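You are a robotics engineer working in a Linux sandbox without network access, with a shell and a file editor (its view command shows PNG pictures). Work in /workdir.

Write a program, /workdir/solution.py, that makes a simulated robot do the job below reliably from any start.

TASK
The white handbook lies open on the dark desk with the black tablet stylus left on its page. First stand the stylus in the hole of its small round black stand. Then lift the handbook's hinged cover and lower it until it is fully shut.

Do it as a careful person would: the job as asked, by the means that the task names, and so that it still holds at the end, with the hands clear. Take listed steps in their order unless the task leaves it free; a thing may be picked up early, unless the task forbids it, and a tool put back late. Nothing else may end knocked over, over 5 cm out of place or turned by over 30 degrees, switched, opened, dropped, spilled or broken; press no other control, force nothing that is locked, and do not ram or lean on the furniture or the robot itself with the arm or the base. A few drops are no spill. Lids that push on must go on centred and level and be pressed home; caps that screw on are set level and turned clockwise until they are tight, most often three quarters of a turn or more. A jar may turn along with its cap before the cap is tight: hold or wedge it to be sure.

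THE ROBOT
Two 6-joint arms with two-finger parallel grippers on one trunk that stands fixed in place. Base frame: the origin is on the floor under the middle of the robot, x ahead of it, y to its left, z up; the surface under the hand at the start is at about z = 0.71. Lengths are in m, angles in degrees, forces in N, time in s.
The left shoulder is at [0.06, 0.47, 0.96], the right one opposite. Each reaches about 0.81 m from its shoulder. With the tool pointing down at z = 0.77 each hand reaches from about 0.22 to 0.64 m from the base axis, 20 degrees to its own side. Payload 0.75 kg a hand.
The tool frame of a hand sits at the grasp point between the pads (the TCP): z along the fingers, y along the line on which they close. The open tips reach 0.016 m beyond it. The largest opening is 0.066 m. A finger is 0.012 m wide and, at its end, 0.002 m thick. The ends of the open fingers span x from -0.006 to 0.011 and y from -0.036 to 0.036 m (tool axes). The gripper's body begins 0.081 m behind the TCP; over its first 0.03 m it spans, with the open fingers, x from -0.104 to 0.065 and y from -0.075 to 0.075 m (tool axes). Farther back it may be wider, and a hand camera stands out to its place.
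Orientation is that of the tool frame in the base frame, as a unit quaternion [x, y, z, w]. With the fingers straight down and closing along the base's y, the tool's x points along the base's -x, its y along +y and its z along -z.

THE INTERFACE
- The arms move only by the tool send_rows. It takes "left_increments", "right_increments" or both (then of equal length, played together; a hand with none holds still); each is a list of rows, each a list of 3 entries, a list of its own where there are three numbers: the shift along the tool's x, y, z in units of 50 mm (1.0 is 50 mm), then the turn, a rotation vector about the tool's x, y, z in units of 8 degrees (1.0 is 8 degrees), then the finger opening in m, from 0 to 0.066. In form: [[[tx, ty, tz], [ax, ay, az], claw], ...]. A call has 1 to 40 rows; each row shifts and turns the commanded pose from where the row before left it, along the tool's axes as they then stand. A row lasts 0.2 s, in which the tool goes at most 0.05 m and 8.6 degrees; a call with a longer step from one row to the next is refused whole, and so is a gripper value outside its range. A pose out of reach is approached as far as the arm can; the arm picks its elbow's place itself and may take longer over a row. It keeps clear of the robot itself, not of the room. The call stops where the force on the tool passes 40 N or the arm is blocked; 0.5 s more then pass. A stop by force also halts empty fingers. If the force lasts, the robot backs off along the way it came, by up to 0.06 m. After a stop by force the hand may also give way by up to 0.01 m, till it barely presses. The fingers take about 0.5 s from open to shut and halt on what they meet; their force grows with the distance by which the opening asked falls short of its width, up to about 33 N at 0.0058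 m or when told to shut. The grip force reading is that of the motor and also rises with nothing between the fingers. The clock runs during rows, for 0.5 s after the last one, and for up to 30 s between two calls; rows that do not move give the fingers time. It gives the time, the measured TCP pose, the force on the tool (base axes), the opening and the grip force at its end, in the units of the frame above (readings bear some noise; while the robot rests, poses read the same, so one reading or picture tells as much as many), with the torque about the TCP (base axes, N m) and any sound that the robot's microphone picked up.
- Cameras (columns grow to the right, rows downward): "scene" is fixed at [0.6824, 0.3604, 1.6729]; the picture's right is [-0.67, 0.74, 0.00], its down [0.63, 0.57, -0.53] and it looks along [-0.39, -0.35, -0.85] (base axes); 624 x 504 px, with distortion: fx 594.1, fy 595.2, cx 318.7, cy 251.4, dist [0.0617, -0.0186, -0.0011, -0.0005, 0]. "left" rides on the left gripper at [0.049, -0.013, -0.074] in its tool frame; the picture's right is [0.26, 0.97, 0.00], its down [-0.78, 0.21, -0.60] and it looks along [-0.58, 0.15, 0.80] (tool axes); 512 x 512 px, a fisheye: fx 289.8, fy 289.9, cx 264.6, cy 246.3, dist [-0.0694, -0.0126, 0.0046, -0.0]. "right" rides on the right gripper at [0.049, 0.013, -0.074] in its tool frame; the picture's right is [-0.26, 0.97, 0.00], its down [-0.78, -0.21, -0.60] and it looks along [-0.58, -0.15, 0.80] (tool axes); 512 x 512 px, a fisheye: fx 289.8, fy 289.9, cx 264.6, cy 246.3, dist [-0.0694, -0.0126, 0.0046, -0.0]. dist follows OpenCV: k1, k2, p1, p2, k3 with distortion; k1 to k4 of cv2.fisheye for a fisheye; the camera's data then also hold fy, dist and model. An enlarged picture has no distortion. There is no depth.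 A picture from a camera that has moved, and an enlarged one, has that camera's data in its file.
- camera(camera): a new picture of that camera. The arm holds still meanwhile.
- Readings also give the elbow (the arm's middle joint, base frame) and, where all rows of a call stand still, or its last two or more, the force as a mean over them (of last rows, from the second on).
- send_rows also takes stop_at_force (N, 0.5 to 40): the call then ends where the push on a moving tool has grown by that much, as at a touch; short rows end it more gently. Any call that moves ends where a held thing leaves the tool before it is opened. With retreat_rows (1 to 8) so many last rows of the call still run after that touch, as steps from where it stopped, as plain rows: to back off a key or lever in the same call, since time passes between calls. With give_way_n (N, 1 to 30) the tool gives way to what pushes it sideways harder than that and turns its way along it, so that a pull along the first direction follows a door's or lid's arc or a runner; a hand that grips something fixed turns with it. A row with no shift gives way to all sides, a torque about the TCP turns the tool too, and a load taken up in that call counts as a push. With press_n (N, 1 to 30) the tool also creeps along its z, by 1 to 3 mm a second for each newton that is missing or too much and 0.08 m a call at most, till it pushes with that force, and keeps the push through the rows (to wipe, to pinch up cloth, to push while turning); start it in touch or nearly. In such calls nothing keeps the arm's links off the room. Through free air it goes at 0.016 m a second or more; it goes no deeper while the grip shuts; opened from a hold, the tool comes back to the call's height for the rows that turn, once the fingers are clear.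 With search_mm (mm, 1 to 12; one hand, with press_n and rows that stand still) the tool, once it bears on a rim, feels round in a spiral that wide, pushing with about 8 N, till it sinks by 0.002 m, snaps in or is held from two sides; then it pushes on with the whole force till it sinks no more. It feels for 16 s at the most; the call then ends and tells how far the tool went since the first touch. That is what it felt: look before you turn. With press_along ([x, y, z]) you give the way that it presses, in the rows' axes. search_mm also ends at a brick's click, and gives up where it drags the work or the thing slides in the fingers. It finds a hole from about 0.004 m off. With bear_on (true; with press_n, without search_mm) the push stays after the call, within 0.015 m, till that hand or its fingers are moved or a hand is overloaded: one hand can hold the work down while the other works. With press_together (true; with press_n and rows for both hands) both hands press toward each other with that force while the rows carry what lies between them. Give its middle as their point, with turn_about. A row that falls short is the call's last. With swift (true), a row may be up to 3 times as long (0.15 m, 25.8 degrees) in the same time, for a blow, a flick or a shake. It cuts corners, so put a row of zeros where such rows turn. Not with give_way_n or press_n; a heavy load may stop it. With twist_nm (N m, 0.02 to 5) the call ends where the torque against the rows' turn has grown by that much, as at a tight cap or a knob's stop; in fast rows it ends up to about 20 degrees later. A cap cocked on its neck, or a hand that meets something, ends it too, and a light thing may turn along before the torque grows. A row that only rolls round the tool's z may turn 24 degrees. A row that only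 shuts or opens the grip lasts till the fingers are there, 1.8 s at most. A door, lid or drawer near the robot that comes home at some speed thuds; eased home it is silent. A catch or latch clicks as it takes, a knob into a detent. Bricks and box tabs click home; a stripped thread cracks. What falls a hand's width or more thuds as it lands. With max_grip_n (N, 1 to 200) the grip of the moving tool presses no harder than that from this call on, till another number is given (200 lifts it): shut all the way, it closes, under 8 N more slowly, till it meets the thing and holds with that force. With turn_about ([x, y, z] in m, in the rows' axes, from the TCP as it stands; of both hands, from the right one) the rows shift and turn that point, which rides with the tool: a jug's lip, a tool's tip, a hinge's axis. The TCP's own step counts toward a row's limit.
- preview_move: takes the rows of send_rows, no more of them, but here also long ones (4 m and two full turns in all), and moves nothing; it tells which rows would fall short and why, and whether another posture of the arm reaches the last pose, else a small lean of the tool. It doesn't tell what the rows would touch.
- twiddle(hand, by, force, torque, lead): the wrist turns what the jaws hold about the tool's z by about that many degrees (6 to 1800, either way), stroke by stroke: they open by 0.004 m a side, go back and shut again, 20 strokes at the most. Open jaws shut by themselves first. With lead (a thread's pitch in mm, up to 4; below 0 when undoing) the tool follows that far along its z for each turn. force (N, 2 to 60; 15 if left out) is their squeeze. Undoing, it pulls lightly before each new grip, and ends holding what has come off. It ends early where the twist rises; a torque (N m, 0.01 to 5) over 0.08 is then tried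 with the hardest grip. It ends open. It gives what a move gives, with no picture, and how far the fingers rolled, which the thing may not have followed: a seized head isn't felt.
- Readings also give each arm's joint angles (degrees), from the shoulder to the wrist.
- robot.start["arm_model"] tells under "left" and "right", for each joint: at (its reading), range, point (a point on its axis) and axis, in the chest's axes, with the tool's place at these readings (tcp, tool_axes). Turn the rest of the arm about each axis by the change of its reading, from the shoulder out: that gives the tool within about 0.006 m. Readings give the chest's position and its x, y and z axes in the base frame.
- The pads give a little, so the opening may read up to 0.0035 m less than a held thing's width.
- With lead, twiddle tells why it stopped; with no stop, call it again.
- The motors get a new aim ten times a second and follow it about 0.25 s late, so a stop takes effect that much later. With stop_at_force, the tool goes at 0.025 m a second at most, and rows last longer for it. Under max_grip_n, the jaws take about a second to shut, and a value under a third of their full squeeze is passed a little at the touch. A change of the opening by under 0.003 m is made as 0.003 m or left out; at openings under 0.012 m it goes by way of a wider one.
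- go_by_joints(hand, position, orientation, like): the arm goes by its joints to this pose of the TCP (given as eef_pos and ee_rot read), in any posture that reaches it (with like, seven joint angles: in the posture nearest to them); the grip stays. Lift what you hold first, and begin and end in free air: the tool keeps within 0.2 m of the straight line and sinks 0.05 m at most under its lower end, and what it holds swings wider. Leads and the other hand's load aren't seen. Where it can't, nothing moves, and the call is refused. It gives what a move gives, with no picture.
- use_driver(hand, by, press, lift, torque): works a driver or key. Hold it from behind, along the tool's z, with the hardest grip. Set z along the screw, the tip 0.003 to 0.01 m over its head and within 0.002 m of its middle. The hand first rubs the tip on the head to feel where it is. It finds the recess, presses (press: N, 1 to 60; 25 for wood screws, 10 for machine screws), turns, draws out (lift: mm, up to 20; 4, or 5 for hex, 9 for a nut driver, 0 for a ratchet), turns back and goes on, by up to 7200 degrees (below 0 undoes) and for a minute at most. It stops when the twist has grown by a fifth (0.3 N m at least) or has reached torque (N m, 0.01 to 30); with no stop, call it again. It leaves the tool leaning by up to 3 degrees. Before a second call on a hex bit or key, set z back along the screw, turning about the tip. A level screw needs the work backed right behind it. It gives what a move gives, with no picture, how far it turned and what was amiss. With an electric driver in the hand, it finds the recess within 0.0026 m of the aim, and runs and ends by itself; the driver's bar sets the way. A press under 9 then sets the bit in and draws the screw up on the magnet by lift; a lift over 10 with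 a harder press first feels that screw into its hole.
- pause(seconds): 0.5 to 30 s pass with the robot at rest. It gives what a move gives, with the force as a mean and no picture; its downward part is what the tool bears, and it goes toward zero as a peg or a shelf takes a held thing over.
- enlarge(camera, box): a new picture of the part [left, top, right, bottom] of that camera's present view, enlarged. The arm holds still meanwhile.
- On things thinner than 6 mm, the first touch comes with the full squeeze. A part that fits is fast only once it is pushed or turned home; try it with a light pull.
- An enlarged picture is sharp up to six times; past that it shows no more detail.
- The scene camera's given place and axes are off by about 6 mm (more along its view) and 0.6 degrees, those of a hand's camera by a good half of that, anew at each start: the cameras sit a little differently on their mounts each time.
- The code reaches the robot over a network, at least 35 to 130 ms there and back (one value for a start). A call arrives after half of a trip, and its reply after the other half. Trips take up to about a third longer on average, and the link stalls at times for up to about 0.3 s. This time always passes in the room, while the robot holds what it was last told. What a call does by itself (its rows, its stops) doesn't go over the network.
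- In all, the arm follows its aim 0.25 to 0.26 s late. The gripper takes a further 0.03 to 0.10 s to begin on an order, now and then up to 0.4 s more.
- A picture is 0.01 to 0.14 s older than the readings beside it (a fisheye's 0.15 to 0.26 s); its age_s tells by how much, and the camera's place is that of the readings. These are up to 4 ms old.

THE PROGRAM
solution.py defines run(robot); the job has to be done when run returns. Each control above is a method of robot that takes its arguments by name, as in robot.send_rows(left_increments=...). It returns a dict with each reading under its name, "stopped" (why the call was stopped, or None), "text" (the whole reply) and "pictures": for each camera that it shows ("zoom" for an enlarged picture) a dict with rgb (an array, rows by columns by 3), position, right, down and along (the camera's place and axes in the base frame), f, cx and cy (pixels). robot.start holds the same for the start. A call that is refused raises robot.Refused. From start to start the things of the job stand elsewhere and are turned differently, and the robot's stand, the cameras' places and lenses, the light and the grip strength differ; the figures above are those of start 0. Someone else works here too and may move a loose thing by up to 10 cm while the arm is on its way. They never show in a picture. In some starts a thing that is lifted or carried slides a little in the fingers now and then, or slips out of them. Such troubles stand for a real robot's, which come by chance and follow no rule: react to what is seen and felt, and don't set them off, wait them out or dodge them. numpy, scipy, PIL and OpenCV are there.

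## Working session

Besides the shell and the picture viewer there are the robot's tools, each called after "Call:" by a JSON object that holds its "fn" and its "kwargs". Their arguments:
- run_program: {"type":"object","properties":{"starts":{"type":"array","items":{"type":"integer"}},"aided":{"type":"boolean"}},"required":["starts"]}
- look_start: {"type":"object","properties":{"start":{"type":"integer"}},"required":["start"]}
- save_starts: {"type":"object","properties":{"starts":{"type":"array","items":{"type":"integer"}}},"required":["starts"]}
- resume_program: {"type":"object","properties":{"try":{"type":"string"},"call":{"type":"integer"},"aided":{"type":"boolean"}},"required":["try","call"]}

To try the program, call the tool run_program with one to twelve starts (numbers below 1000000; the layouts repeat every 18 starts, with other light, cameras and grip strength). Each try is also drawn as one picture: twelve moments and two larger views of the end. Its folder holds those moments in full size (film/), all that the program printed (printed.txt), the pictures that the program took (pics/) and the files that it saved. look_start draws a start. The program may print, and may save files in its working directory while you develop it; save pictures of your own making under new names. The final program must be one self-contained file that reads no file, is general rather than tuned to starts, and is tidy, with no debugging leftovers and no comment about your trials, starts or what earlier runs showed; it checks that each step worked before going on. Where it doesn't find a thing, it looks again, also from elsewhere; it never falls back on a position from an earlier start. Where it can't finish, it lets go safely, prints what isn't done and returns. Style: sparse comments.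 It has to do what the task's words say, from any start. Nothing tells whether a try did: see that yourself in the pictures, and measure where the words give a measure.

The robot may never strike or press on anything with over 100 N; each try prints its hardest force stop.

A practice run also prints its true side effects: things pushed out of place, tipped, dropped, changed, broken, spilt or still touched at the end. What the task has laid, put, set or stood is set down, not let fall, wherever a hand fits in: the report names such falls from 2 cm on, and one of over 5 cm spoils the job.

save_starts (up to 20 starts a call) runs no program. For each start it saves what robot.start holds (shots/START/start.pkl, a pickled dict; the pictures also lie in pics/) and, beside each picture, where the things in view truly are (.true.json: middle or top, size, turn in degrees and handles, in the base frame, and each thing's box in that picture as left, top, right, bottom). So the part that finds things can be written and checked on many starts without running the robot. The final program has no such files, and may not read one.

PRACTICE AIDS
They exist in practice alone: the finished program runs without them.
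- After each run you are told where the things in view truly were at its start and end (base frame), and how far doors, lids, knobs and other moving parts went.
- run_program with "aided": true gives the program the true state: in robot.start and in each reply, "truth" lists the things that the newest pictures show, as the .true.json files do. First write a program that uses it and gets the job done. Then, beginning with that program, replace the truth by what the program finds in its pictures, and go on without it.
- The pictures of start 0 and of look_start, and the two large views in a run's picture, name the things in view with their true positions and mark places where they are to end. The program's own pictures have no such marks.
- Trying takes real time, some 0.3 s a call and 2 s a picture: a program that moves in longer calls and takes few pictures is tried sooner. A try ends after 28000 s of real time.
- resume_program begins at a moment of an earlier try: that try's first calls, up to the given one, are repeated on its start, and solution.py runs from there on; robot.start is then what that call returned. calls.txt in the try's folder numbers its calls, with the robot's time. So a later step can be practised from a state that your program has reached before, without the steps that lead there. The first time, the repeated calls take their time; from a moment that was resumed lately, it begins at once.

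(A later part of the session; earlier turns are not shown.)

```bash
cd /workdir; wc dev/main.py; cat dev/main.py | sed -n 1,420p
```

```text
 1078  6177 50272 dev/main.py
"""Stands the stylus in its stand, then shuts the handbook."""
import copy
import itertools
import pickle  #D

import cv2
import numpy as np
from scipy.spatial.transform import Rotation

X, Y, Z = np.eye(3)
DOWN = np.diag([-1.0, 1.0, -1.0])

DESK = 0.71
PAGE = DESK + 0.0135
BOOK_WIDTH, BOOK_LENGTH = 0.2, 0.22
HINGE = np.array([0, BOOK_LENGTH / 2, PAGE + 0.002])
COVER_OPEN = 170.0
STAND_TOP, HOLE_BOTTOM = DESK + 0.027, DESK + 0.0035
STYLUS_LENGTH, STYLUS_RADIUS = 0.153, 0.006
# Distances from the nib, and the radii there.
STYLUS_SHAPE = np.array([[0, 3, 4, 12, 15, 24, 30, 50, 70, 86, 87, 130, 145, 146, 151.5, 153],
                         [0.4, 0.7, 1.3, 4.7, 5.2, 5.3, 6.5, 6.0, 5.9, 5.8, 5.4, 5.4, 4.5, 3.3, 3.2, 1.7]]) / 1000
STATIONS = np.r_[5:14:1.5, 16:84:4, 91:144:5, 148, 150, 152.3] / 1000

OPEN = 0.066
PAD = np.array([0.006, 0, 0.0115])
FINGERTIP = np.array([0.005, OPEN / 2, 0.016])
GRIPPER_BOXES = np.array([[[-0.012, -0.045, -0.03], [0.02, 0.045, 0.016]],
                          [[-0.028, -0.058, -0.081], [0.028, 0.058, -0.03]],
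                          [[-0.033, -0.075, -0.11], [0.033, 0.075, -0.081]],
                          [[0.033, -0.025, -0.095], [0.065, 0.025, -0.074]],
                          [[-0.104, -0.024, -0.145], [-0.03, 0.024, -0.105]],
                          [[-0.035, -0.04, -0.235], [0.035, 0.04, -0.11]]])
TRAVEL = 0.97


class Unfinished(Exception):
    pass


def norm(v):
    return np.linalg.norm(v, axis=-1)


def unit(v):
    return v / (norm(v)[..., None] + 1e-12)


def clipped(v, limit):
    return unit(v) * min(norm(v), limit)


def spin(vector):
    return cv2.Rodrigues(np.asarray(vector, float))[0]


def rot(axis, degrees):
    return spin(np.radians(degrees) * axis)


def turn_between(R0, R1):
    return Rotation.from_matrix(R1 @ R0.T).as_rotvec()


def bearing(v):
    return np.degrees(np.arctan2(v[1], v[0]))


def at_height(p, z):
    return np.array([p[0], p[1], z])


def grid(*axes):
    return np.array(list(itertools.product(*axes)), float)


def steps(limit, step):
    return np.arange(-limit, limit + step / 2, step)


PLATFORM = np.concatenate([grid([0.178], steps(0.6, 0.015), [0.775, 0.795, 0.815, 0.835]),
                           grid([0.1, 0.125, 0.15], steps(0.6, 0.03), [0.835])])


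# ---------------------------------------------------------------- pictures

class View:
    """A picture with its camera model; hidden pixels read as NaN."""

    def __init__(self, picture):
        self.rgb = picture["rgb"]  #D
        self.gray = cv2.GaussianBlur(picture["rgb"].astype(np.float32).mean(2), (0, 0), 0.8)
        self.p = np.array(picture["position"], float)
        axes = np.array([picture["right"], picture["down"], picture["along"]], float)
        self.R = Rotation.from_matrix(axes.T).as_matrix()
        self.f = np.array([picture["f"], picture.get("fy", picture["f"])])
        self.c = np.array([picture["cx"], picture["cy"]])
        self.fisheye = picture.get("model") == "fisheye"
        self.k = np.array(picture.get("dist", np.zeros(5)), float)

    def moved(self, x):
        view = copy.copy(self)
        view.p, view.R = self.p + x[:3], spin(x[3:6]) @ self.R
        return view

    def project(self, points):
        q, k = (points - self.p) @ self.R, self.k
        if self.fisheye:
            r = np.hypot(q[..., 0], q[..., 1]) + 1e-12
            t = np.minimum(np.arctan2(r, q[..., 2]), 1.6)
            m = q[..., :2] * (t * np.polyval([k[3], k[2], k[1], k[0], 1], t * t) / r)[..., None]
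        else:
            m = q[..., :2] / np.maximum(q[..., 2:], 1e-3)
            r2 = np.minimum((m * m).sum(-1, keepdims=True), 2.0)
            m = m * (np.polyval([k[4], k[1], k[0], 1], r2) + 2 * m @ k[[3, 2], None]) + r2 * k[[3, 2]]
        return m * self.f + self.c

    def pixels(self, length, point):
        return length * self.f[0] / norm(point - self.p)

    def box(self, points):
        """The part of the picture to enlarge so that the points are in it."""
        size, uv = np.array(self.gray.shape[::-1]), self.project(points)
        half = size / 2 * np.clip((np.ptp(uv, axis=0) / size).max(), 1 / 6, 0.9)
        middle = np.clip((uv.min(0) + uv.max(0)) / 2, half, size - half)
        return np.r_[middle - half, middle + half].astype(int).tolist()

    def sample(self, uv):
        h, w = self.gray.shape
        u, v = uv[..., 0], uv[..., 1]
        inside = (u >= 0) & (v >= 0) & (u < w - 1) & (v < h - 1)
        u, v = np.where(inside, u, 0), np.where(inside, v, 0)
        i, j = v.astype(int), u.astype(int)
        a, b, g = v - i, u - j, self.gray
        value = (1 - a) * ((1 - b) * g[i, j] + b * g[i, j + 1]) + a * ((1 - b) * g[i + 1, j] + b * g[i + 1, j + 1])
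        return np.where(inside, value, np.nan)

    def trace(self, outline):
        """Pixels of an outline and their normals toward the bright side."""
        point = outline[..., 0, :]
        uv = self.project(point)
        along = self.project(point + 1e-4 * outline[..., 1, :]) - uv
        bright = self.project(point + 1e-4 * outline[..., 2, :]) - uv
        normal = unit(along[..., ::-1] * [1, -1])
        return uv, normal * np.sign((normal * bright).sum(-1, keepdims=True))

    def contrast(self, uv, normal, gap):
        return np.log((self.sample(uv + gap * normal) + 10) / (self.sample(uv - gap * normal) + 10))

    def score(self, outline, gap, cap):
        """From -1 to 1: how well the picture is dark on the outline's one side and bright on its other."""
        return np.nan_to_num(np.clip(self.contrast(*self.trace(outline), gap), -cap, cap)).mean(-1) / cap

    def edges(self, outline, reach, least):
        """The strongest dark-to-bright step within reach pixels of each outline point."""
        uv, normal = self.trace(outline)
        offsets = steps(reach + 1.5, 0.5)
        profile = self.sample(uv[:, None] + offsets[:, None] * normal[:, None])
        rise = np.nan_to_num(profile[:, 4:] - profile[:, :-4])
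        best = 1 + (rise * np.exp(-0.3 * (offsets[2:-2] / reach) ** 2))[:, 1:-1].argmax(1)
        a, b, c = (rise[np.arange(len(uv)), best + i] for i in (-1, 0, 1))
        shift = offsets[2 + best] + 0.25 * np.clip((c - a) / np.maximum(2 * b - a - c, 1e-6), -1, 1)
        found = uv + shift[:, None] * normal
        return found, normal, (b >= a) & (b >= c) & (self.contrast(found, normal, 2.0) > least)


def fit(model, x, sigma, reaches, least):
    """Fits model(x) -> [(view, outline)] to the pictures' edges under a prior of zero mean.

    Returns x and, for each outline, which of its points lie on an edge.
    """
    x, sigma = np.array(x, float), np.array(sigma, float)
    for reach in reaches:
        hits = [view.edges(outline, reach, least) for view, outline in model(x)]
        usable = np.concatenate([hit[2] for hit in hits])

        def misses(x):
            return np.concatenate([((view.project(outline[:, 0]) - found) * normal).sum(1)
                                   for (view, outline), (found, normal, _) in zip(model(x), hits)])

        miss = misses(x)
        slopes = np.stack([(misses(x + 0.01 * d) - miss) / 0.01 for d in np.diag(sigma)], 1)
        step, scale = np.zeros(len(x)), max(reach / 4, 0.7)
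        for _ in range(6):
            weight = usable / (1 + ((miss + slopes @ step) / (1.5 * scale)) ** 2) ** 2 / (1.5 * scale) ** 2
            step = -np.linalg.solve(slopes.T @ (slopes * weight[:, None]) + np.eye(len(x)),
                                    slopes.T @ (weight * miss) + x / sigma)
        x = x + step * sigma
    seen = np.split(usable & (np.abs(misses(x)) < 1.3), np.cumsum([len(hit[2]) for hit in hits])[:-1])
    draw(model(x), seen)  #D
    return x, seen


# An outline has one row for each point: the point, the way along the edge, the way to its bright side.

def edge(a, b, bright, n):
    a, b = np.asarray(a, float), np.asarray(b, float)
    points = a + ((np.arange(n) + 1) / (n + 1))[:, None] * (b - a)
    return np.stack([points, np.tile(b - a, (n, 1)), np.tile(bright, (n, 1))], 1)


def circle(radius, height, bright, angles):
    out = np.stack([np.cos(angles), np.sin(angles), 0 * angles], 1)
    return np.stack([radius * out + height * Z, np.cross(Z, out), bright * out], 1)


def shifted(outline, shifts):
    return outline + np.asarray(shifts)[..., None, None, :] * [[1], [0], [0]]


def finger_outline(opening):
    corners = np.array([[0.0157, 0.0128, -0.014], [0.0093, 0.0001, 0.016],
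                        [-0.0003, -0.0002, 0.016], [-0.0108, 0.0025, -0.014]]) + opening / 2 * Y
    one = np.concatenate([edge(corners[0], corners[1], X + Z, 14), edge(corners[1], corners[2], -Y, 4),
                          edge(corners[2], corners[3], -Y, 14)])
    return np.concatenate([one, one * [1, -1, 1]])


def hide_gripper(view, opening):
    """Blanks the fingers and the lens's rim; the view is in the tool frame."""
    finger = np.array([[0.0095, 0, 0.016], [-0.001, 0, 0.016], [0.026, 0.024, -0.05], [0.026, 0.005, -0.05],
                       [-0.027, 0.005, -0.058], [-0.027, 0.025, -0.058], [0.028, 0.026, -0.075],
                       [0.028, 0.005, -0.075], [-0.027, 0.005, -0.08], [-0.027, 0.025, -0.08]]) + opening / 2 * Y
    mask = np.zeros(view.gray.shape, np.uint8)
    t = np.linspace(0, 1, 9)[:, None, None, None]
    for side in (1, -1):
        points = (t * finger + (1 - t) * finger[:, None]).reshape(-1, 3) * [1, side, 1]
        if not view.fisheye:
            points = points[(points - view.p) @ view.R[:, 2] > 0.01]
        cv2.fillConvexPoly(mask, cv2.convexHull(view.project(points).astype(np.int32)), 1)
    mask = cv2.dilate(mask, np.ones((7, 7), np.uint8)) > 0
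    if view.fisheye:
        v, u = np.indices(mask.shape)
        mask |= np.hypot(u - view.c[0], v - view.c[1]) > 0.96 * view.f[0]
    view.gray = np.where(mask, np.nan, view.gray)


def peaks(scores, count, radius):
    scores = scores.copy()
    for _ in range(count):
        i, j = np.unravel_index(scores.argmax(), scores.shape)
        yield i, j
        scores[max(i - radius, 0):i + radius + 1, max(j - radius, 0):j + radius + 1] = -9


# ---------------------------------------------------------------- the things

class Book:
    """The handbook's frame: the middle of its page block, with the hinge along x on the +y side."""

    def __init__(self, x, y, yaw):
        self.pose, self.p, self.R = np.array([x, y, yaw]), np.array([x, y, 0]), rot(Z, yaw)

    def point(self, local):
        return self.p + self.R @ local

    def placed(self, outline):
        return shifted(outline @ self.R.T, self.p)

    def page(self, n=24):
        w, h = BOOK_WIDTH / 2 - 0.0005, BOOK_LENGTH / 2
        return self.placed(np.concatenate([edge([-w, -h, PAGE], [w, -h, PAGE], Y, n),
                                           edge([-w, -h, PAGE], [-w, h, PAGE], X, n),
                                           edge([w, -h, PAGE], [w, h, PAGE], -X, n)]))

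    def cover(self, angle=COVER_OPEN, n=24):
        w, out = BOOK_WIDTH / 2 * X, rot(X, -angle) @ -Y
        end = HINGE + BOOK_LENGTH * out
        return self.placed(np.concatenate([edge(HINGE - w, end - w, X, n), edge(HINGE + w, end + w, -X, n),
                                           edge(end - w, end + w, -out, n)]))

    def spine(self, n=24):
        return self.placed(edge(HINGE - BOOK_WIDTH / 2 * X, HINGE + BOOK_WIDTH / 2 * X, -Y, n))

    def outline(self, n=24):
        return np.concatenate([self.page(n), self.cover(COVER_OPEN, n)])

    def top(self, point):
        """The height of what lies under a point."""
        x, y, _ = self.R.T @ (point - self.p)
        if abs(x) > BOOK_WIDTH / 2 or not -BOOK_LENGTH / 2 < y < 1.5 * BOOK_LENGTH:
            return DESK
        return PAGE if y < HINGE[1] else HINGE[2] - (y - HINGE[1]) * np.tan(np.radians(COVER_OPEN))


def search_book(view, around, reach):
    shifts = around + grid(steps(reach, 0.01), steps(reach, 0.01), [0])
    gap = view.pixels(0.012, at_height(around, PAGE))
    trials = [(yaw, view.score(shifted(Book(0, 0, yaw).outline(8), shifts), gap, 0.8)) for yaw in steps(40, 5)]
    yaw, scores = max(trials, key=lambda trial: trial[1].max())
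    return np.r_[shifts[scores.argmax(), :2], yaw]


class Stylus:
    """The nib's place and the direction from it to the back end."""

    def __init__(self, nib, axis):
        self.nib, self.axis = nib, unit(axis)
        self.middle = self.point(STYLUS_LENGTH / 2)

    def point(self, s):
        return self.nib + np.multiply.outer(s, self.axis)

    def moved(self, x, about=STYLUS_LENGTH / 2):
        axis = spin(x[3:6]) @ self.axis
        return Stylus(self.point(about) + x[:3] - about * axis, axis)

    def carried(self, p, R):
        return Stylus(p + R @ self.nib, R @ self.axis)

    def seen_from(self, p, R):
        return self.carried(-R.T @ p, R.T)

    def flipped(self):
        return Stylus(self.point(STYLUS_LENGTH), -self.axis)

    def outline(self, view, stations=STATIONS):
        s = stations[:, None]
        radius = np.interp(s, *STYLUS_SHAPE)
        slope = (np.interp(s + 3e-4, *STYLUS_SHAPE) - np.interp(s - 3e-4, *STYLUS_SHAPE)) / 6e-4
        centre = self.point(stations)
        sight = view.p - centre
        height = sight @ self.axis[:, None]
        toward = sight - height * self.axis
        cos = np.clip((radius + slope * height) / norm(toward)[:, None], -0.99, 0.99)
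        sides = []
        for sign in (1, -1):
            out = cos * unit(toward) + sign * np.sqrt(1 - cos ** 2) * np.cross(self.axis, unit(toward))
            normal = out - slope * self.axis
            sides.append(np.stack([centre + radius * out, np.cross(normal, unit(sight)), normal], 1))
        return np.concatenate(sides)


def stylus_candidates(view, book, count=4):
    """Long dark streaks on the desk or the book, best first."""
    cell = 0.002
    xs, ys = book.p[0] + np.arange(-0.2, 0.2, cell), book.p[1] + np.arange(-0.5, 0.36, cell)
    plane = np.stack(np.broadcast_arrays(xs[:, None], ys, PAGE + STYLUS_RADIUS), -1)
    shade = np.log(view.sample(view.project(plane)) + 10).astype(np.float32)
    yaws, scores = np.arange(0, 180, 4), []
    for yaw in yaws:
        d = rot(Z, yaw)[:2, 0]
        side = np.round(0.011 / cell * np.array([-d[1], d[0]])).astype(int)
        ridge = np.minimum(np.roll(shade, side, (0, 1)), np.roll(shade, -side, (0, 1))) - shade
        ridge = np.nan_to_num(np.clip(ridge, -0.3, 0.3) + 0.1 * np.clip(ridge, 0, 1))
        line = np.zeros((75, 75), np.float32)
        line[tuple(np.round(37 + np.outer(d, steps(35, 0.5))).astype(int))] = 1
        scores.append(cv2.filter2D(ridge, -1, line / line.sum(), borderType=cv2.BORDER_CONSTANT))
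    scores = np.array(scores)
    for i, j in peaks(scores.max(0), count, 15):
        sight = plane[i, j] - view.p
        middle = view.p + sight * (book.top(plane[i, j]) + STYLUS_RADIUS - view.p[2]) / sight[2]
        axis = rot(Z, yaws[scores[:, i, j].argmax()]) @ X
        yield Stylus(middle - STYLUS_LENGTH / 2 * axis, axis)


def lying_sigma(stylus, book):
    """How far a lying stylus may be from a guess: little in height where it lies flat."""
    flat = book.top(stylus.middle) == PAGE or all(book.top(p) == DESK for p in stylus.point(np.r_[0, 0.04, 0.11, 0.153]))
    return [0.01, 0.01, 0.0004, 0.008, 0.008, 0.1] if flat else [0.01, 0.01, 0.005, 0.08, 0.08, 0.1]


def align_lying(view, guess, along, across):
    """The shift and turn of a lying stylus that match the picture best."""
    shifts = grid(steps(along, 0.002), steps(across, 0.001)) @ [guess.axis, unit(np.cross(Z, guess.axis))]
    gap = np.clip(view.pixels(0.0015, guess.middle), 2, 7)
    trials = [(turn, view.score(shifted(guess.moved(np.r_[0, 0, 0, turn]).outline(view), shifts), gap, 0.8))
              for turn in np.radians(steps(4, 1))[:, None] * Z]
    turn, scores = max(trials, key=lambda trial: trial[1].max())
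    return np.r_[shifts[scores.argmax()], turn]


def fit_lying(view, guess, book):
    """The lying stylus near a guess, whichever way it points, and the share of its outline that shows."""
    results = []
    for trial in (guess, guess.flipped()):
        trial = trial.moved(align_lying(view, trial, 0.02, 0.008))
        x, (seen,) = fit(lambda x: [(view, trial.moved(x).outline(view))], np.zeros(6),
                         lying_sigma(trial, book), (6, 4, 3, 2, 2), 0.1)
        results.append((trial.moved(x), seen.mean()))
    print('   lying', [(r.middle * 1e3, round(bearing(-r.axis)), round(s, 2)) for r, s in results])  #D
    return max(results, key=lambda result: result[1])


def stand_outline(view, centre):
    """The hole (first 24 points), the bright rim and the foot."""
    around = np.linspace(0, 2 * np.pi, 24, endpoint=False)
    front = np.radians(bearing(view.p - centre)) + np.linspace(-1.5, 1.5, 16)
    return shifted(np.concatenate([circle(0.006, STAND_TOP - 0.0064, 1, around), circle(0.0194, STAND_TOP, 1, around),
                                   circle(0.021, STAND_TOP, -1, around), circle(0.0212, DESK, 1, front)]),
                   centre - DESK * Z)


def stand_scores(view, centre, shifts):
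    outline, mm = stand_outline(view, centre), view.pixels(0.001, centre)
    return (view.score(shifted(outline[:24:2], shifts), 2.5 * mm, 0.7)
            + view.score(shifted(outline[72::2], shifts), 3 * mm, 0.4)
            + view.score(shifted(outline[24:72:2], shifts), max(0.8 * mm, 1), 0.25))


def stand_candidates(view, book, count=4):
    xs, ys = np.arange(-0.2, 0.2, 0.0025), np.arange(-0.48, -0.1, 0.0025)
    middle = at_height(book.p, DESK) + [0, -0.27, 0]
    shifts = grid(xs, ys + 0.27, [0])
    scores = stand_scores(view, middle, shifts).reshape(len(xs), len(ys))
    return [middle + shifts[i * len(ys) + j] for i, j in peaks(scores, count, 8)]


def fit_stand(view, guess, reach):
    """Where the stand appears near a guess, or None."""
    shifts = grid(steps(reach, 0.001), steps(reach, 0.001), [0])
    guess = guess + shifts[stand_scores(view, guess, shifts).argmax()]
    x, (seen,) = fit(lambda x: [(view, stand_outline(view, guess + x))], np.zeros(3),
                     [0.005, 0.005, 0.001], (4, 3, 2, 2), 0.08)
    hole = view.score(stand_outline(view, guess + x)[:24], view.pixels(0.002, guess), 0.5)
    print('   stand', (guess + x) * 1e3, 'hole', round(hole, 2), seen[:24].sum(), seen[24:72].sum(), seen[72:].sum())  #D
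    return guess + x if hole > 0.5 and seen[:24].sum() >= 11 and seen.sum() >= 30 else None


def fit_upright(views, guess, reach, lean, height_sigma):
```

```bash
cd /workdir; cat dev/main.py | sed -n 421,1100p
```

```text
    """The stylus near an upright guess, from its lower half in one or two views, or None."""
    stations, about = STATIONS[STATIONS < 0.07], 0.03
    pitch = max(reach / 6, 0.0015)
    shifts = grid(*[steps(reach, pitch)] * 3)
    doubt = 0.002 * norm(shifts / [0.006, 0.006, height_sigma]) ** 2
    trials = []
    for turn in np.radians(grid(steps(lean, 4), steps(lean, 4), [0])):
        trial = guess.moved(np.r_[0, 0, 0, turn], about)
        scores = sum(view.score(shifted(trial.outline(view, stations[::2]), shifts), view.pixels(0.8 * pitch, trial.nib), 0.4)
                     for view in views)
        trials.append((turn, scores - doubt - 2 * turn @ turn))
    turn, scores = max(trials, key=lambda trial: trial[1].max())
    x, seen = fit(lambda x: [(view, guess.moved(x, about).outline(view, stations)) for view in views],
                  np.r_[shifts[scores.argmax()], turn], [0.008, 0.008, height_sigma, 0.08, 0.08, 0.01],
                  (8, 6, 4, 3, 2, 2), 0.08)
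    print('   upright', x[:3] * 1e3, np.degrees(x[3:5]), round(scores.max(), 2), [round(s.mean(), 2) for s in seen])  #D
    return guess.moved(x, about) if max(s.mean() for s in seen) > 0.45 else None


# ---------------------------------------------------------------- the robot

def posture(side, p, R):
    """The room that the joints have left at a pose (degrees, below 0 if out of reach), the wrist and the elbow."""
    shoulder = np.array([0.06, 0.47 if side == "left" else -0.47, 0.96])
    upper, fore = 0.3059, 0.3
    wrist = p - 0.2 * R[:, 2]
    reach = min(norm(wrist - shoulder), upper + fore - 1e-4)
    out = unit((wrist - shoulder) * [1, 1, 0])
    across = np.cross(Z, out)
    lift = (np.arccos(unit(wrist - shoulder)[2])
            - np.arccos((upper ** 2 + reach ** 2 - fore ** 2) / (2 * upper * reach)))
    elbow = shoulder + upper * (np.sin(lift) * out + np.cos(lift) * Z)
    forearm = unit(wrist - elbow)
    bend = np.degrees(np.arccos(np.clip(forearm @ unit(elbow - shoulder), -1, 1)))
    pitch_axis = unit(np.cross(forearm, R[:, 2]))
    pitch = np.degrees(np.arccos(np.clip(forearm @ R[:, 2], -1, 1)))
    rolls = np.degrees([np.arctan2(np.cross(across, pitch_axis) @ forearm, across @ pitch_axis),
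                        np.arctan2(np.cross(pitch_axis, R[:, 1]) @ R[:, 2], pitch_axis @ R[:, 1])])
    room = min(81 - np.degrees(lift), bend - 12, 166 - bend, pitch - 5, 126 - pitch, 175 - np.abs(rolls).max())
    return room, wrist, elbow


def clearance(side, p, R, points):
    """The least distance from the points to the gripper and the forearm."""
    local = ((points - p) @ R)[:, None]
    gripper = norm(np.maximum(np.maximum(GRIPPER_BOXES[:, 0] - local, local - GRIPPER_BOXES[:, 1]), 0)).min()
    _, wrist, elbow = posture(side, p, R)
    t = np.clip((points - wrist) @ (elbow - wrist) / norm(elbow - wrist) ** 2, 0, 1)
    return min(gripper, norm(points - wrist - t[:, None] * (elbow - wrist)).min() - 0.035)


def gripper_corners(p, R):
    return p + np.concatenate([grid(*box.T) for box in GRIPPER_BOXES]) @ R.T


def tilted(yaw, pitch=0.0, roll=0.0):
    return rot(Z, yaw) @ rot(X, roll) @ rot(Y, pitch) @ DOWN


def plumb(R, direction, goal):
    """R after the smallest turn that takes a direction to a goal."""
    return spin(unit(np.cross(direction, goal)) * np.arccos(np.clip(direction @ goal, -1, 1))) @ R


def line(a, b, spacing=0.01):
    return np.linspace(a, b, int(norm(b - a) / spacing) + 2)


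class SceneCamera:
    def __init__(self, robot):
        self.robot, self.correction = robot, np.zeros(6)
        self.doubt = [0.005] * 3 + [0.007] * 3
        self.last = View(robot.start["pictures"]["scene"])

    def correct(self, x):
        """Takes over a correction of its pose, for good: the things are placed by this camera."""
        self.correction, self.doubt = self.correction + x[:6], [1e-5] * 6
        self.last = self.last.moved(x)

    def look(self):
        self.last = View(self.robot.camera(camera="scene")["pictures"]["scene"]).moved(self.correction)
        return self.last

    def zoom(self, points):
        reply = self.robot.enlarge(camera="scene", box=self.last.box(points))
        return View(reply["pictures"]["zoom"]).moved(self.correction)


class Arm:
    """One arm and its camera. Its pose is the motors' reading plus the correction that the camera last gave."""

    doubt = [0.003] * 3 + [0.03] * 3

    def __init__(self, robot, side):
        self.robot, self.side = robot, side
        self.sign = 1 if side == "left" else -1
        self.error, self.mount = np.zeros(6), np.zeros(6)
        self.opening, self.last = OPEN, None
        self.read(robot.start)
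        self.aim = self.read_p, self.read_R

    def read(self, reply):
        self.read_p = np.array(reply[self.side + "_eef_pos"], float)
        self.read_R = Rotation.from_quat(reply[self.side + "_ee_rot"]).as_matrix()
        self.width = reply[self.side + "_grip_width"]
        heard(reply)  #D

    @property
    def p(self):
        return self.read_p + self.error[:3]

    @property
    def R(self):
        return spin(self.error[3:]) @ self.read_R

    def send(self, rows):
        for i in range(0, len(rows), 40):
            reply = self.robot.send_rows(**{self.side + "_increments": rows[i:i + 40]})
            self.read(reply)
            if reply["stopped"]:
                self.aim = self.read_p, self.read_R
                return False
        return True

    def still(self, count):
        return [[[0, 0, 0], [0, 0, 0], self.opening]] * count

    def grip(self, opening):
        self.opening = opening
        return self.send(self.still(4))

    def follow(self, poses, step=0.025):
        """Moves through poses. The command keeps the lead that it has over the soft joints."""
        rows, (p, R) = [], self.aim
        lead = clipped(p - self.read_p, 0.03) - self.error[:3]
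        lean = spin(clipped(turn_between(self.read_R, R), 0.07)) @ spin(-self.error[3:])
        for goal_p, goal_R in poses:
            shift, turn = goal_p + lead - p, R.T @ turn_between(R, lean @ goal_R)
            n = int(max(norm(shift) / step, norm(turn) / min(6 * step, 0.12))) + 1
            for _ in range(n):
                rows.append([(R.T @ shift / n / 0.05).tolist(), (np.degrees(turn) / n / 8).tolist(), self.opening])
                R = R @ spin(turn / n)
            p = p + shift
        self.aim = p, R
        return self.send(rows + self.still(1))

    def go(self, p, R, step=0.025):
        return self.follow([(p, R)], step)

    def reach(self, p, R, within, step=0.012, from_above=False):
        """Repeats a move until the joints have got there; from above, so that a descent can follow."""
        for i in range(12):
            hop = [(p + 0.03 * Z, R)] if from_above and self.p[2] < p[2] - within / 2 else []
            if not self.follow(hop + [(p, R)], step):
                return False
            if norm(p - self.p) < within and norm(turn_between(self.R, R)) < 12 * within:
                break
        print('   reach', self.side, i + 1, (p - self.p) * 1e3) if i > 5 else None  #D
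        return norm(p - self.p) < within + 0.006

    def sink(self, p, R):
        """Goes down to p in short steps. False if the hand comes to rest on something above it."""
        pushed = 0.0
        while self.p[2] > p[2] + 0.0005:
            z, step = self.p[2], np.clip(self.p[2] - p[2], 0.001, 0.0025)
            if not self.go(at_height(self.p + clipped((p - self.p) * [1, 1, 0], 0.0012), z - step), R):
                return False
            pushed = pushed + step - (z - self.p[2]) if z - self.p[2] < 0.4 * step else 0.0
            if pushed > 0.0045:
                return False
        return True

    def rise(self, z):
        for _ in range(2):
            if self.p[2] < z - 0.03:
                self.go(at_height(self.p, z), self.R, 0.015)

    def home(self, z=TRAVEL):
        return np.array([0.33, 0.2 * self.sign, z])

    def travel(self, p, R, z=TRAVEL):
        """Goes to a pose at the height z, by way of the place where the wrist is free to roll."""
        self.rise(z)
        z = max(z, p[2])
        middle = -45 * self.sign
        yaws = [(bearing(plumb(Q, Q[:, 2], -Z)[:, 1]) - 90 - middle + 180) % 360 - 180 + middle for Q in (self.R, R)]
        via = [(self.home(z), tilted(yaw)) for yaw in np.linspace(*yaws, 4)] if abs(yaws[1] - yaws[0]) > 50 else []
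        return self.follow(via + [(at_height(p, z), R)]) and (p[2] == z or self.go(p, R, 0.02))

    def park(self):
        if norm(self.p - self.home(1.05)) > 0.04 or norm(turn_between(self.R, DOWN)) > 0.2:
            self.travel(self.home(1.05), DOWN)

    def holds(self):
        return self.opening == 0 and 0.006 < self.width < 0.014

    def let_go(self):
        """Eases off what the fingers may bear on, opens them and rises."""
        self.go(self.p + 0.006 * Z, self.R)
        self.grip(0.034)
        self.rise(0.88)

    def tool_view(self, picture):
        view = View(picture)
        view.p, view.R = self.read_R.T @ (view.p - self.read_p), self.read_R.T @ view.R
        return view

    def view(self, picture):
        view = self.tool_view(picture).moved(self.mount)
        hide_gripper(view, self.width)
        view.p, view.R = self.p + self.R @ view.p, self.R @ view.R
        return view

    def picture(self):
        return self.robot.camera(camera=self.side)["pictures"][self.side]

    def look(self):
        self.last = self.view(self.picture())
        return self.last

    def zoom(self, points):
        return self.view(self.robot.enlarge(camera=self.side, box=self.last.box(points))["pictures"]["zoom"])

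    def calibrate(self):
        """Finds how the camera sits on its mount from the fingers' outlines against the paper."""
        view, fingers = self.tool_view(self.picture()), finger_outline(self.width)
        shifts = grid(steps(0.008, 0.002), steps(0.008, 0.002), steps(0.012, 0.004))
        shift = shifts[view.score(shifted(fingers, -shifts), 4, 0.5).argmax()]
        mount, (seen,) = fit(lambda x: [(view.moved(x), fingers)], np.r_[shift, 0, 0, 0],
                             [0.004] * 3 + [0.002] * 3, (6, 4, 2, 2), 0.1)
        print('   mount', self.side, mount[:3] * 1e3, seen.sum())  #D
        if seen.mean() > 0.6:
            self.mount = mount
        return seen.mean() > 0.6

    def correct(self, x):
        """Takes over a correction of the last view's pose."""
        p = self.last.p + x[:3] + spin(x[3:6]) @ (self.p - self.last.p)
        self.error = np.r_[p - self.read_p, turn_between(self.read_R, spin(x[3:6]) @ self.R)]
        self.last = self.last.moved(x)

    def localise(self, book, span=4):
        """Corrects the hand's pose by the book's outline."""
        view, outline = self.look(), book.outline()
        turns = np.radians(grid(*[steps(span, 2)] * 3))
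        trials = np.einsum("nij,mki->nmkj", Rotation.from_rotvec(turns).as_matrix(), shifted(outline[::2], -view.p))
        turn = turns[(view.score(shifted(trials, view.p), 8, 0.7) - 0.3 * norm(turns) ** 2).argmax()]
        x, (seen,) = fit(lambda x: [(view.moved(x), outline)], np.r_[0, 0, 0, turn],
                         [0.006] * 3 + [0.08] * 3, (16, 12, 8, 5, 3, 2), 0.2)
        good = (seen.reshape(6, -1).sum(1) >= 5).sum() >= 2 and seen.sum() >= 24 and norm(x[:3]) < 0.025
        if good:
            self.correct(x)
        print('   localise', self.side, x[:3] * 1e3, np.degrees(x[3:]), seen.reshape(6, -1).sum(1), 'err', self.error[:3] * 1e3, np.degrees(self.error[3:]), '' if good else 'BAD')  #D
        return good


# ---------------------------------------------------------------- plans

def grasp_pose(stylus, s, tilt, depth=0.004):
    """The pose with the pads at s from the nib and the fingertips' lowest corner depth under the axis."""
    R = tilted(bearing(-stylus.axis), np.degrees(np.arcsin(stylus.axis[2])) - tilt)
    lowest = min(R[2] @ [x, 0, 0.016] for x in (0, 0.0095))
    return at_height(stylus.point(s) - R @ PAD, stylus.point(s)[2] - depth - lowest), R


def upright_pose(held, nib, R):
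    """The pose near R that holds the stylus upright with its nib at a point."""
    R = plumb(R, R @ held.axis, Z)
    return nib - R @ held.nib, R


def plan_grasp(side, places, to_stand):
    """The place along the stylus and the tool's tilt toward the nib that suit all the places, or None."""
    options = []
    for s, tilt in grid(np.arange(0.045, 0.116, 0.01), np.arange(0, 41, 5)):
        poses = [grasp_pose(stylus, s, tilt) for stylus in places]
        # How high the gripper would pass over the desk with the stylus in its stand.
        height = HOLE_BOTTOM - DESK + ((gripper_corners(*poses[0]) - places[0].nib) @ places[0].axis).min()
        if to_stand and height < 0.025:
            continue
        room = min(posture(side, p + z * Z, R)[0] for p, R in poses for z in (0, 0.06))
        gap = min(clearance(side, p + z * Z, R, PLATFORM) for p, R in poses for z in (0, 0.03, 0.06))
        if room > 5 and gap > 0.012:
            options.append((min(room, 14) / 4 + min(gap, 0.028) * 200 + to_stand * min(height, 0.05) * 80
                            - 30 * abs(s - 0.075) - abs(tilt - 35) / 40, s, tilt))
    return max(options)[1:] if options else None


def plan_insertion(held, stand):
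    """The right hand's orientation over the stand, or None."""
    options = []
    for yaw in range(-120, 61, 10):
        poses = [upright_pose(held, at_height(stand, z), tilted(yaw, 55)) for z in (HOLE_BOTTOM, STAND_TOP + 0.04)]
        room = min(posture("right", *pose)[0] for pose in poses)
        gap = min(clearance("right", p - back * R[:, 2], R, PLATFORM) for p, R in poses for back in (0, 0.06))
        if room > 3 and gap > 0.012 and gripper_corners(*poses[0])[:, 2].min() > DESK + 0.015:
            options.append((min(room, 15) / 5 + min(gap, 0.035) * 150 - abs(yaw + 85) / 80, yaw))
    return tilted(max(options)[1], 55) if options else None


def plan_watch(stand, book, right_pose):
    """Two poses of the left hand that see the stand from well apart, or None."""
    nib, other, poses = at_height(stand, STAND_TOP + 0.02), gripper_corners(*right_pose), []
    for x, y, z in grid(steps(0.14, 0.07), [-0.04, 0, 0.05, 0.1], [0.9, 0.96, 1.02]):
        p = book.point([x, y, z])
        slant = np.degrees(np.arctan2(norm((p - nib)[:2]) + 0.07, z + 0.04 - nib[2]))
        R = tilted(bearing(nib - p), -np.clip(slant - 40, 0, 30))
        eye = p + R @ [0.049, -0.013, -0.074]
        if (posture("left", p, R)[0] > 10 and clearance("left", p, R, PLATFORM) > 0.04
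                and clearance("left", p, R, other) > 0.08 and clearance("right", *right_pose, line(nib, eye)[3:]) > 0.01):
            poses.append((p, R, unit(eye - nib), norm(eye - nib)))

    def worth(pair):
        (_, _, a, far_a), (_, _, b, far_b) = pair
        return min(np.arccos(a @ b), 0.75) - 0.5 * (far_a + far_b) + 2.5 * min(a[2], b[2], 0.58)

    return [pose[:2] for pose in max(itertools.combinations(poses, 2), key=worth)] if len(poses) > 1 else None
< truncated lines 318-346 >
....18), (75, 0.18))]
            if (abs(left_x - x) > 0.07 and clearance("left", *poses[-1], other) > 0.025
                    and all(posture("left", *pose)[0] > 5 and clearance("left", *pose, PLATFORM) > 0.025 for pose in poses)):
                print('   cover plan', round(left_x, 3), round(x, 3), yaw, 'room', round(room), 'gap', round(gap, 3))  #D
                return (left_x, 0), (x, yaw)
    return None


# ---------------------------------------------------------------- the job

class Job:
    def __init__(self, robot):
        self.scene, self.left, self.right = SceneCamera(robot), Arm(robot, "left"), Arm(robot, "right")
        self.book, self.stand = Book(0.4, 0, 0), None

    def cameras(self, *arms):
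        """The scene camera, then the hands' cameras from several places."""
        yield self.scene
        lookouts = {"right": [(-0.03, -0.05, DOWN), (-0.02, -0.28, DOWN)],
                    "left": [(-0.03, 0.1, DOWN), (-0.08, 0.05, tilted(-85, -12)), (0.05, 0.1, tilted(-100, -15))]}
        for arm in arms:
            for x, y, R in lookouts[arm.side]:
                arm.travel(self.book.point([x, y, 0.96]), R)
                arm.localise(self.book, 6)
                yield arm
            arm.park()
        yield self.scene

    def find_book(self):
        for camera in self.cameras(self.right, self.left):
            view = camera.look()
            guess = search_book(view, self.book.p, 0.16)
            x, (seen,) = fit(lambda x: [(view.moved(x), Book(*guess + x[6:]).outline())], np.zeros(9),
                             camera.doubt + [0.05, 0.05, 10], (10, 6, 4, 2, 2), 0.2)
            print('book', (guess + x[6:]) * [1e3, 1e3, 1], seen.reshape(6, -1).sum(1), tell('handbook'))  #D
            if seen.mean() > 0.4:
                camera.correct(x)
                self.book = Book(*guess + x[6:])
                return
        raise Unfinished("the handbook is not to be seen")

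    def find_stand(self):
        for camera in self.cameras(self.left):
            for guess in stand_candidates(camera.look(), self.book):
                stand = fit_stand(camera.zoom(guess + grid(*[[-0.05, 0.05]] * 2, [0, 0.03])), guess, 0.008)
                if stand is not None:
                    self.stand = at_height(stand, DESK)
                    print('stand', self.stand * 1e3, tell('pen stand'))  #D
                    return
        raise Unfinished("the stand is not to be seen")

    def find_stylus(self):
        for camera in self.cameras(self.right, self.left):
            for guess in stylus_candidates(camera.look(), self.book):
                around = guess.point(np.array([-0.02, STYLUS_LENGTH + 0.02]))[:, None] + grid(*[[-0.015, 0.015]] * 2, [0])
                stylus, seen = fit_lying(camera.zoom(around.reshape(-1, 3)), guess, self.book)
                if seen > 0.55:
                    print('stylus', stylus.middle * 1e3, round(bearing(-stylus.axis)), tell('stylus'))  #D
                    return stylus
        raise Unfinished("the stylus is not to be seen")

    def calibrate(self, arm):
        y = 0.2 if arm is self.left else -0.01
        for dx, dy in ((-0.05, 0), (-0.03, 0.03), (-0.06, -0.025)):
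            arm.travel(self.book.point([dx, y + dy, 0.85]), DOWN, 0.9)
            if arm.calibrate():
                break
        arm.localise(self.book, 12)

    def sight(self, arm, guess):
        """Corrects the hand's pose and the lying stylus from close by. None if the stylus is not there."""
        view, book = arm.look(), self.book.outline()
        start = np.r_[np.zeros(6), align_lying(view, guess, 0.008, 0.014)]
        x, (on_book, seen) = fit(lambda x: [(view.moved(x), book), (view.moved(x), guess.moved(x[6:]).outline(view.moved(x)))],
                                 start, arm.doubt + lying_sigma(guess, self.book), (10, 7, 5, 3, 2, 2), 0.1)
        print('   sight', x[:3] * 1e3, np.degrees(x[3:6]), x[6:9] * 1e3, np.degrees(x[9:]), on_book.sum(), round(seen.mean(), 2), 'p', arm.p * 1e3, tell('stylus'))  #D
        if seen.mean() < 0.35:
            return None
        arm.correct(x)
        return guess.moved(x[6:])

    def pick(self, arm, stylus, s, tilt):
        """Grips the stylus and lifts it a little. Returns it in the tool frame, or None."""
        p, R = grasp_pose(stylus, s, tilt)
        arm.opening = 0.034
        arm.travel(p + 0.06 * Z, R, 0.89)
        arm.localise(self.book, 6)
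        for height, within in ((0.035, 0.004), (0.016, 0.002)):
            stylus = self.sight(arm, stylus) if arm.reach(p + height * Z, R, within, from_above=True) else None
            if stylus is None:
                return None
            p, R = grasp_pose(stylus, s, tilt)
        arm.reach(p + 0.009 * Z, R, 0.0015, from_above=True)
        if not arm.sink(p, R):
            print('   touched', (arm.p - p) * 1e3)  #D
            arm.reach(at_height(p, arm.p[2] + 0.0015), R, 0.001, from_above=True)
        stylus = self.sight(arm, stylus)
        if stylus is None:
            return None
        miss = grasp_pose(stylus, s, tilt)[0] - arm.p
        print('   miss', miss * 1e3)  #D
        if abs(miss @ arm.R[:, 1]) > 0.007 or miss[2] < -0.003:
            return None
        held = stylus.seen_from(arm.p, arm.R)
        if not arm.grip(0.0):
            arm.grip(0.0)
        if 0.007 < arm.width < 0.014:
            arm.go(arm.p + 0.05 * Z, R, 0.01)
        print('   gripped', arm.width, tell('stylus'))  #D
        if not arm.holds():
            return None
        axis = unit(held.axis * [1, 0, 1])
        return Stylus(held.point(s) * [1, 0, 1] - s * axis, axis)

    def fetch(self, stylus):
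        """Lays a stylus that is awkward for the right hand on the middle of the page."""
        goal = Stylus(self.book.point([STYLUS_LENGTH / 2, -0.03, PAGE + STYLUS_RADIUS]), self.book.R @ -X)
        for arm in (self.left, self.right) if stylus.middle[1] > 0 else (self.right, self.left):
            for lying, laid in ((stylus, goal), (stylus.flipped(), goal.flipped())):
                grasp = plan_grasp(arm.side, [lying, laid], False)
                if grasp is None:
                    continue
                (self.left if arm is self.right else self.right).park()
                if self.pick(arm, lying, *grasp):
                    p, R = grasp_pose(laid, *grasp)
                    arm.travel(p + 0.04 * Z, R, 0.85)
                    arm.localise(self.book)
                    arm.reach(p + 0.012 * Z, R, 0.003, from_above=True)
                    arm.sink(p - 0.008 * Z, R)
                arm.let_go()
                return
        raise Unfinished("the stylus is out of reach")

    def watch(self, poses, guess, reach, lean):
        """Measures the upright stylus against the stand from two places of the left hand."""
        arm, views = self.left, []
        for p, R in sorted(poses, key=lambda pose: norm(pose[0] - arm.p)):
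            if norm(p - arm.p) > 0.04:
                arm.travel(p, R, min(p[2], arm.p[2]))
            arm.localise(self.book, 6)
            view = arm.zoom(self.stand + grid(*[[-0.045, 0.045]] * 2, [-0.01, guess.nib[2] - DESK + 0.085]))
            for search in (0.025, 0.003):
                stand = fit_stand(view, self.stand, search)
                if stand is None:
                    break
                view = view.moved(np.r_[0, 0, 0, np.cross(unit(stand - view.p), unit(self.stand - view.p))])
            else:
                views.append(view)
        if not views:
            return None
        return fit_upright(views, guess, reach, lean, 0.01 if len(views) == 2 else 0.002)

    def aim(self, held, R, poses):
        """Brings the nib just over the hole. Returns the stylus in the tool frame, or None if it was not seen."""
        arm = self.right
        for i, height in enumerate((0.035, 0.012, 0.009, 0.009, 0.009)):
            arm.reach(*upright_pose(held, at_height(self.stand, STAND_TOP + height), R), 0.001 if i else 0.004, from_above=True)
            if not arm.holds():
                return None
            guess = held.carried(arm.p, arm.R)
            stylus = self.watch(poses, guess, *((0.012, 4) if i else (0.021, 12)))
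            if stylus is None:
                return None
            held = stylus.seen_from(arm.p, arm.R)
            print('aim', (stylus.nib - self.stand) * 1e3, np.degrees(stylus.axis[:2]), 'middle', (stylus.middle - self.stand) * 1e3, tell('stylus', 'pen stand'))  #D
            if i and norm((stylus.nib - self.stand)[:2]) < 0.0015 and norm(stylus.axis[:2]) < 0.045:
                break
        return held

    def insert(self, held):
        """Sets the held stylus into the hole and draws the hand back. True if it stands there."""
        arm, poses = self.right, None
        for _ in range(5):
            R = plan_insertion(held, self.stand)
            above = None if R is None else upright_pose(held, at_height(self.stand, STAND_TOP + 0.05), R)
            poses = above and plan_watch(self.stand, self.book, above)
            if not poses:
                raise Unfinished("the stand is out of reach")
            arm.travel(*above, above[0][2])
            aimed = self.aim(held, R, poses) if arm.holds() else None
            if not arm.holds():
                break
            if aimed is None:
                arm.rise(above[0][2] + 0.02)
                self.find_stand()
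                continue
            held = aimed
            arm.sink(*upright_pose(held, at_height(self.stand, HOLE_BOTTOM - 0.008), R))
            guess = held.carried(arm.p, arm.R)
            print('sunk', (guess.nib - self.stand) * 1e3, arm.width, tell('stylus', 'pen stand'))  #D
            if guess.nib[2] < HOLE_BOTTOM + 0.012 or not arm.holds():
                arm.go(arm.p + 0.006 * Z, arm.R)
                break
        else:
            raise Unfinished("the stylus does not go into the hole")
        arm.grip(0.05)
        arm.go(arm.p - 0.06 * arm.R[:, 2] + 0.02 * Z, arm.R, 0.01)
        arm.rise(TRAVEL)
        print('released', tell('stylus', 'pen stand'))  #D
        return self.stands(poses)

    def stands(self, poses):
        stylus = self.watch(poses, Stylus(at_height(self.stand, HOLE_BOTTOM), Z), 0.006, 8)
        return stylus is not None and stylus.nib[2] < STAND_TOP - 0.012

    def stand_stylus(self):
        self.calibrate(self.left)
        self.left.park()
        self.calibrate(self.right)
        for _ in range(8):
            self.left.park()
            self.right.park()
            self.find_book()
            self.find_stand()
            stylus = self.find_stylus()
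            self.left.park()
            grasp = plan_grasp("right", [stylus], True)
            print('grasp', grasp)  #D
            if grasp is None:
                self.fetch(stylus)
                continue
            held = self.pick(self.right, stylus, *grasp)
            if held is None:
                self.right.let_go()
            elif self.insert(held):
                return
        raise Unfinished("the stylus could not be stood")

    def cover_state(self, camera):
        view = camera.look()
        gap = view.pixels(0.006, at_height(self.book.p, PAGE))
        cover, spine = view.score(self.book.cover(), gap, 0.4), view.score(self.book.spine(), gap, 0.4)
        page = view.score(self.book.page().reshape(3, -1, 3, 3), gap, 0.4)
        print('cover', round(cover, 2), round(spine, 2), page * 10, tell('handbook cover'))  #D
        return "open" if cover > 0.5 else "shut" if spine > 0.5 and page.min() > 0.4 else "unclear"

    def swing_cover(self):
        """The left hand lifts the cover over the upright, the right one takes it and eases it down."""
        left, right, book = self.left, self.right, self.book
        plan = plan_cover(book, self.stand)
        if plan is None:
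            raise Unfinished("there is no room to shut the cover")
        places = dict(zip((left, right), plan))

        def pose(arm, angle, radius=0.18):
            return bearing_pose(book, arm.side, *places[arm], angle, radius)

        def learn(arm, p, R):
            arm.localise(book, 8)
            arm.reach(p, R, 0.004, 0.02)
            arm.localise(book, 2)
            return arm.error

        # The open book is the only landmark, so the errors at both ends of each way are taken beforehand.
        left.opening = right.opening = OPEN
        left.travel(*pose(left, 95, 0.2))
        left_high = learn(left, *pose(left, 95, 0.2))
        p, R = pose(left, *LIFT[0])
        outside = p - 0.06 * R[:, 2]
        left.travel(outside + 0.06 * Z, R)
        left_low = learn(left, outside, R)
        right.travel(*pose(right, 25, 0.2))
        right_low = learn(right, *pose(right, 10, 0.2))
        right.follow([pose(right, 30, 0.2), pose(right, 55), pose(right, 72)])
        right_high = learn(right, *pose(right, 72))
        if not left.localise(book, 2) or norm(left.error[:3] - left_low[:3]) > 0.008:
            return
        if not all(left.reach(p - back * R[:, 2], R, 0.004, 0.008) for back in (0.04, 0.02, 0)):
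            return
        for angle, radius in LIFT[1:]:
            left.error = left_high + (left_low - left_high) * np.interp(angle, [95, 178], [0, 1])
            left.reach(*pose(left, angle, radius), 0.006, 0.008)
            print('lift', angle, (pose(left, angle, radius)[0] - left.p) * 1e3, tell('handbook cover'))  #D
        if self.cover_state(self.scene) == "open":
            return
        for arm, angle in ((left, 83), (left, 78), (right, 67), (left, 73)):
            arm.reach(*pose(arm, angle), 0.004, 0.005)
            print('over', arm.side, angle, tell('handbook cover'))  #D
        left.go(*pose(left, 105, 0.24))
        for angle, radius in LOWER:
            right.error = right_low + (right_high - right_low) * np.interp(angle, [10, 72], [0, 1])
            right.reach(*pose(right, angle, radius), *((0.006, 0.008) if angle > 8 else (0.002, 0.003)))
            print('lower', angle, (pose(right, angle, radius)[0] - right.p) * 1e3, tell('handbook cover'))  #D

    def shut_cover(self):
        for attempt in range(4):
            self.right.park()
            self.left.park()
            state = "unclear"
            for camera in self.cameras(self.left):
                state = self.cover_state(camera)
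                if state != "unclear":
                    break
            if state == "shut":
                return
            if attempt < 3:
                self.find_book()
                self.swing_cover()
        raise Unfinished("the cover is not shut")


def run(robot):
    job = Job(robot)
    todo = "the stylus is not in its stand and the handbook is not shut"
    try:
        job.find_book()
        job.stand_stylus()
        todo = "the handbook is not shut"
        job.shut_cover()
    except (Unfinished, robot.Refused) as trouble:
        print(f"Not done: {todo} ({trouble}).")
    job.right.park()
    job.left.park()
```

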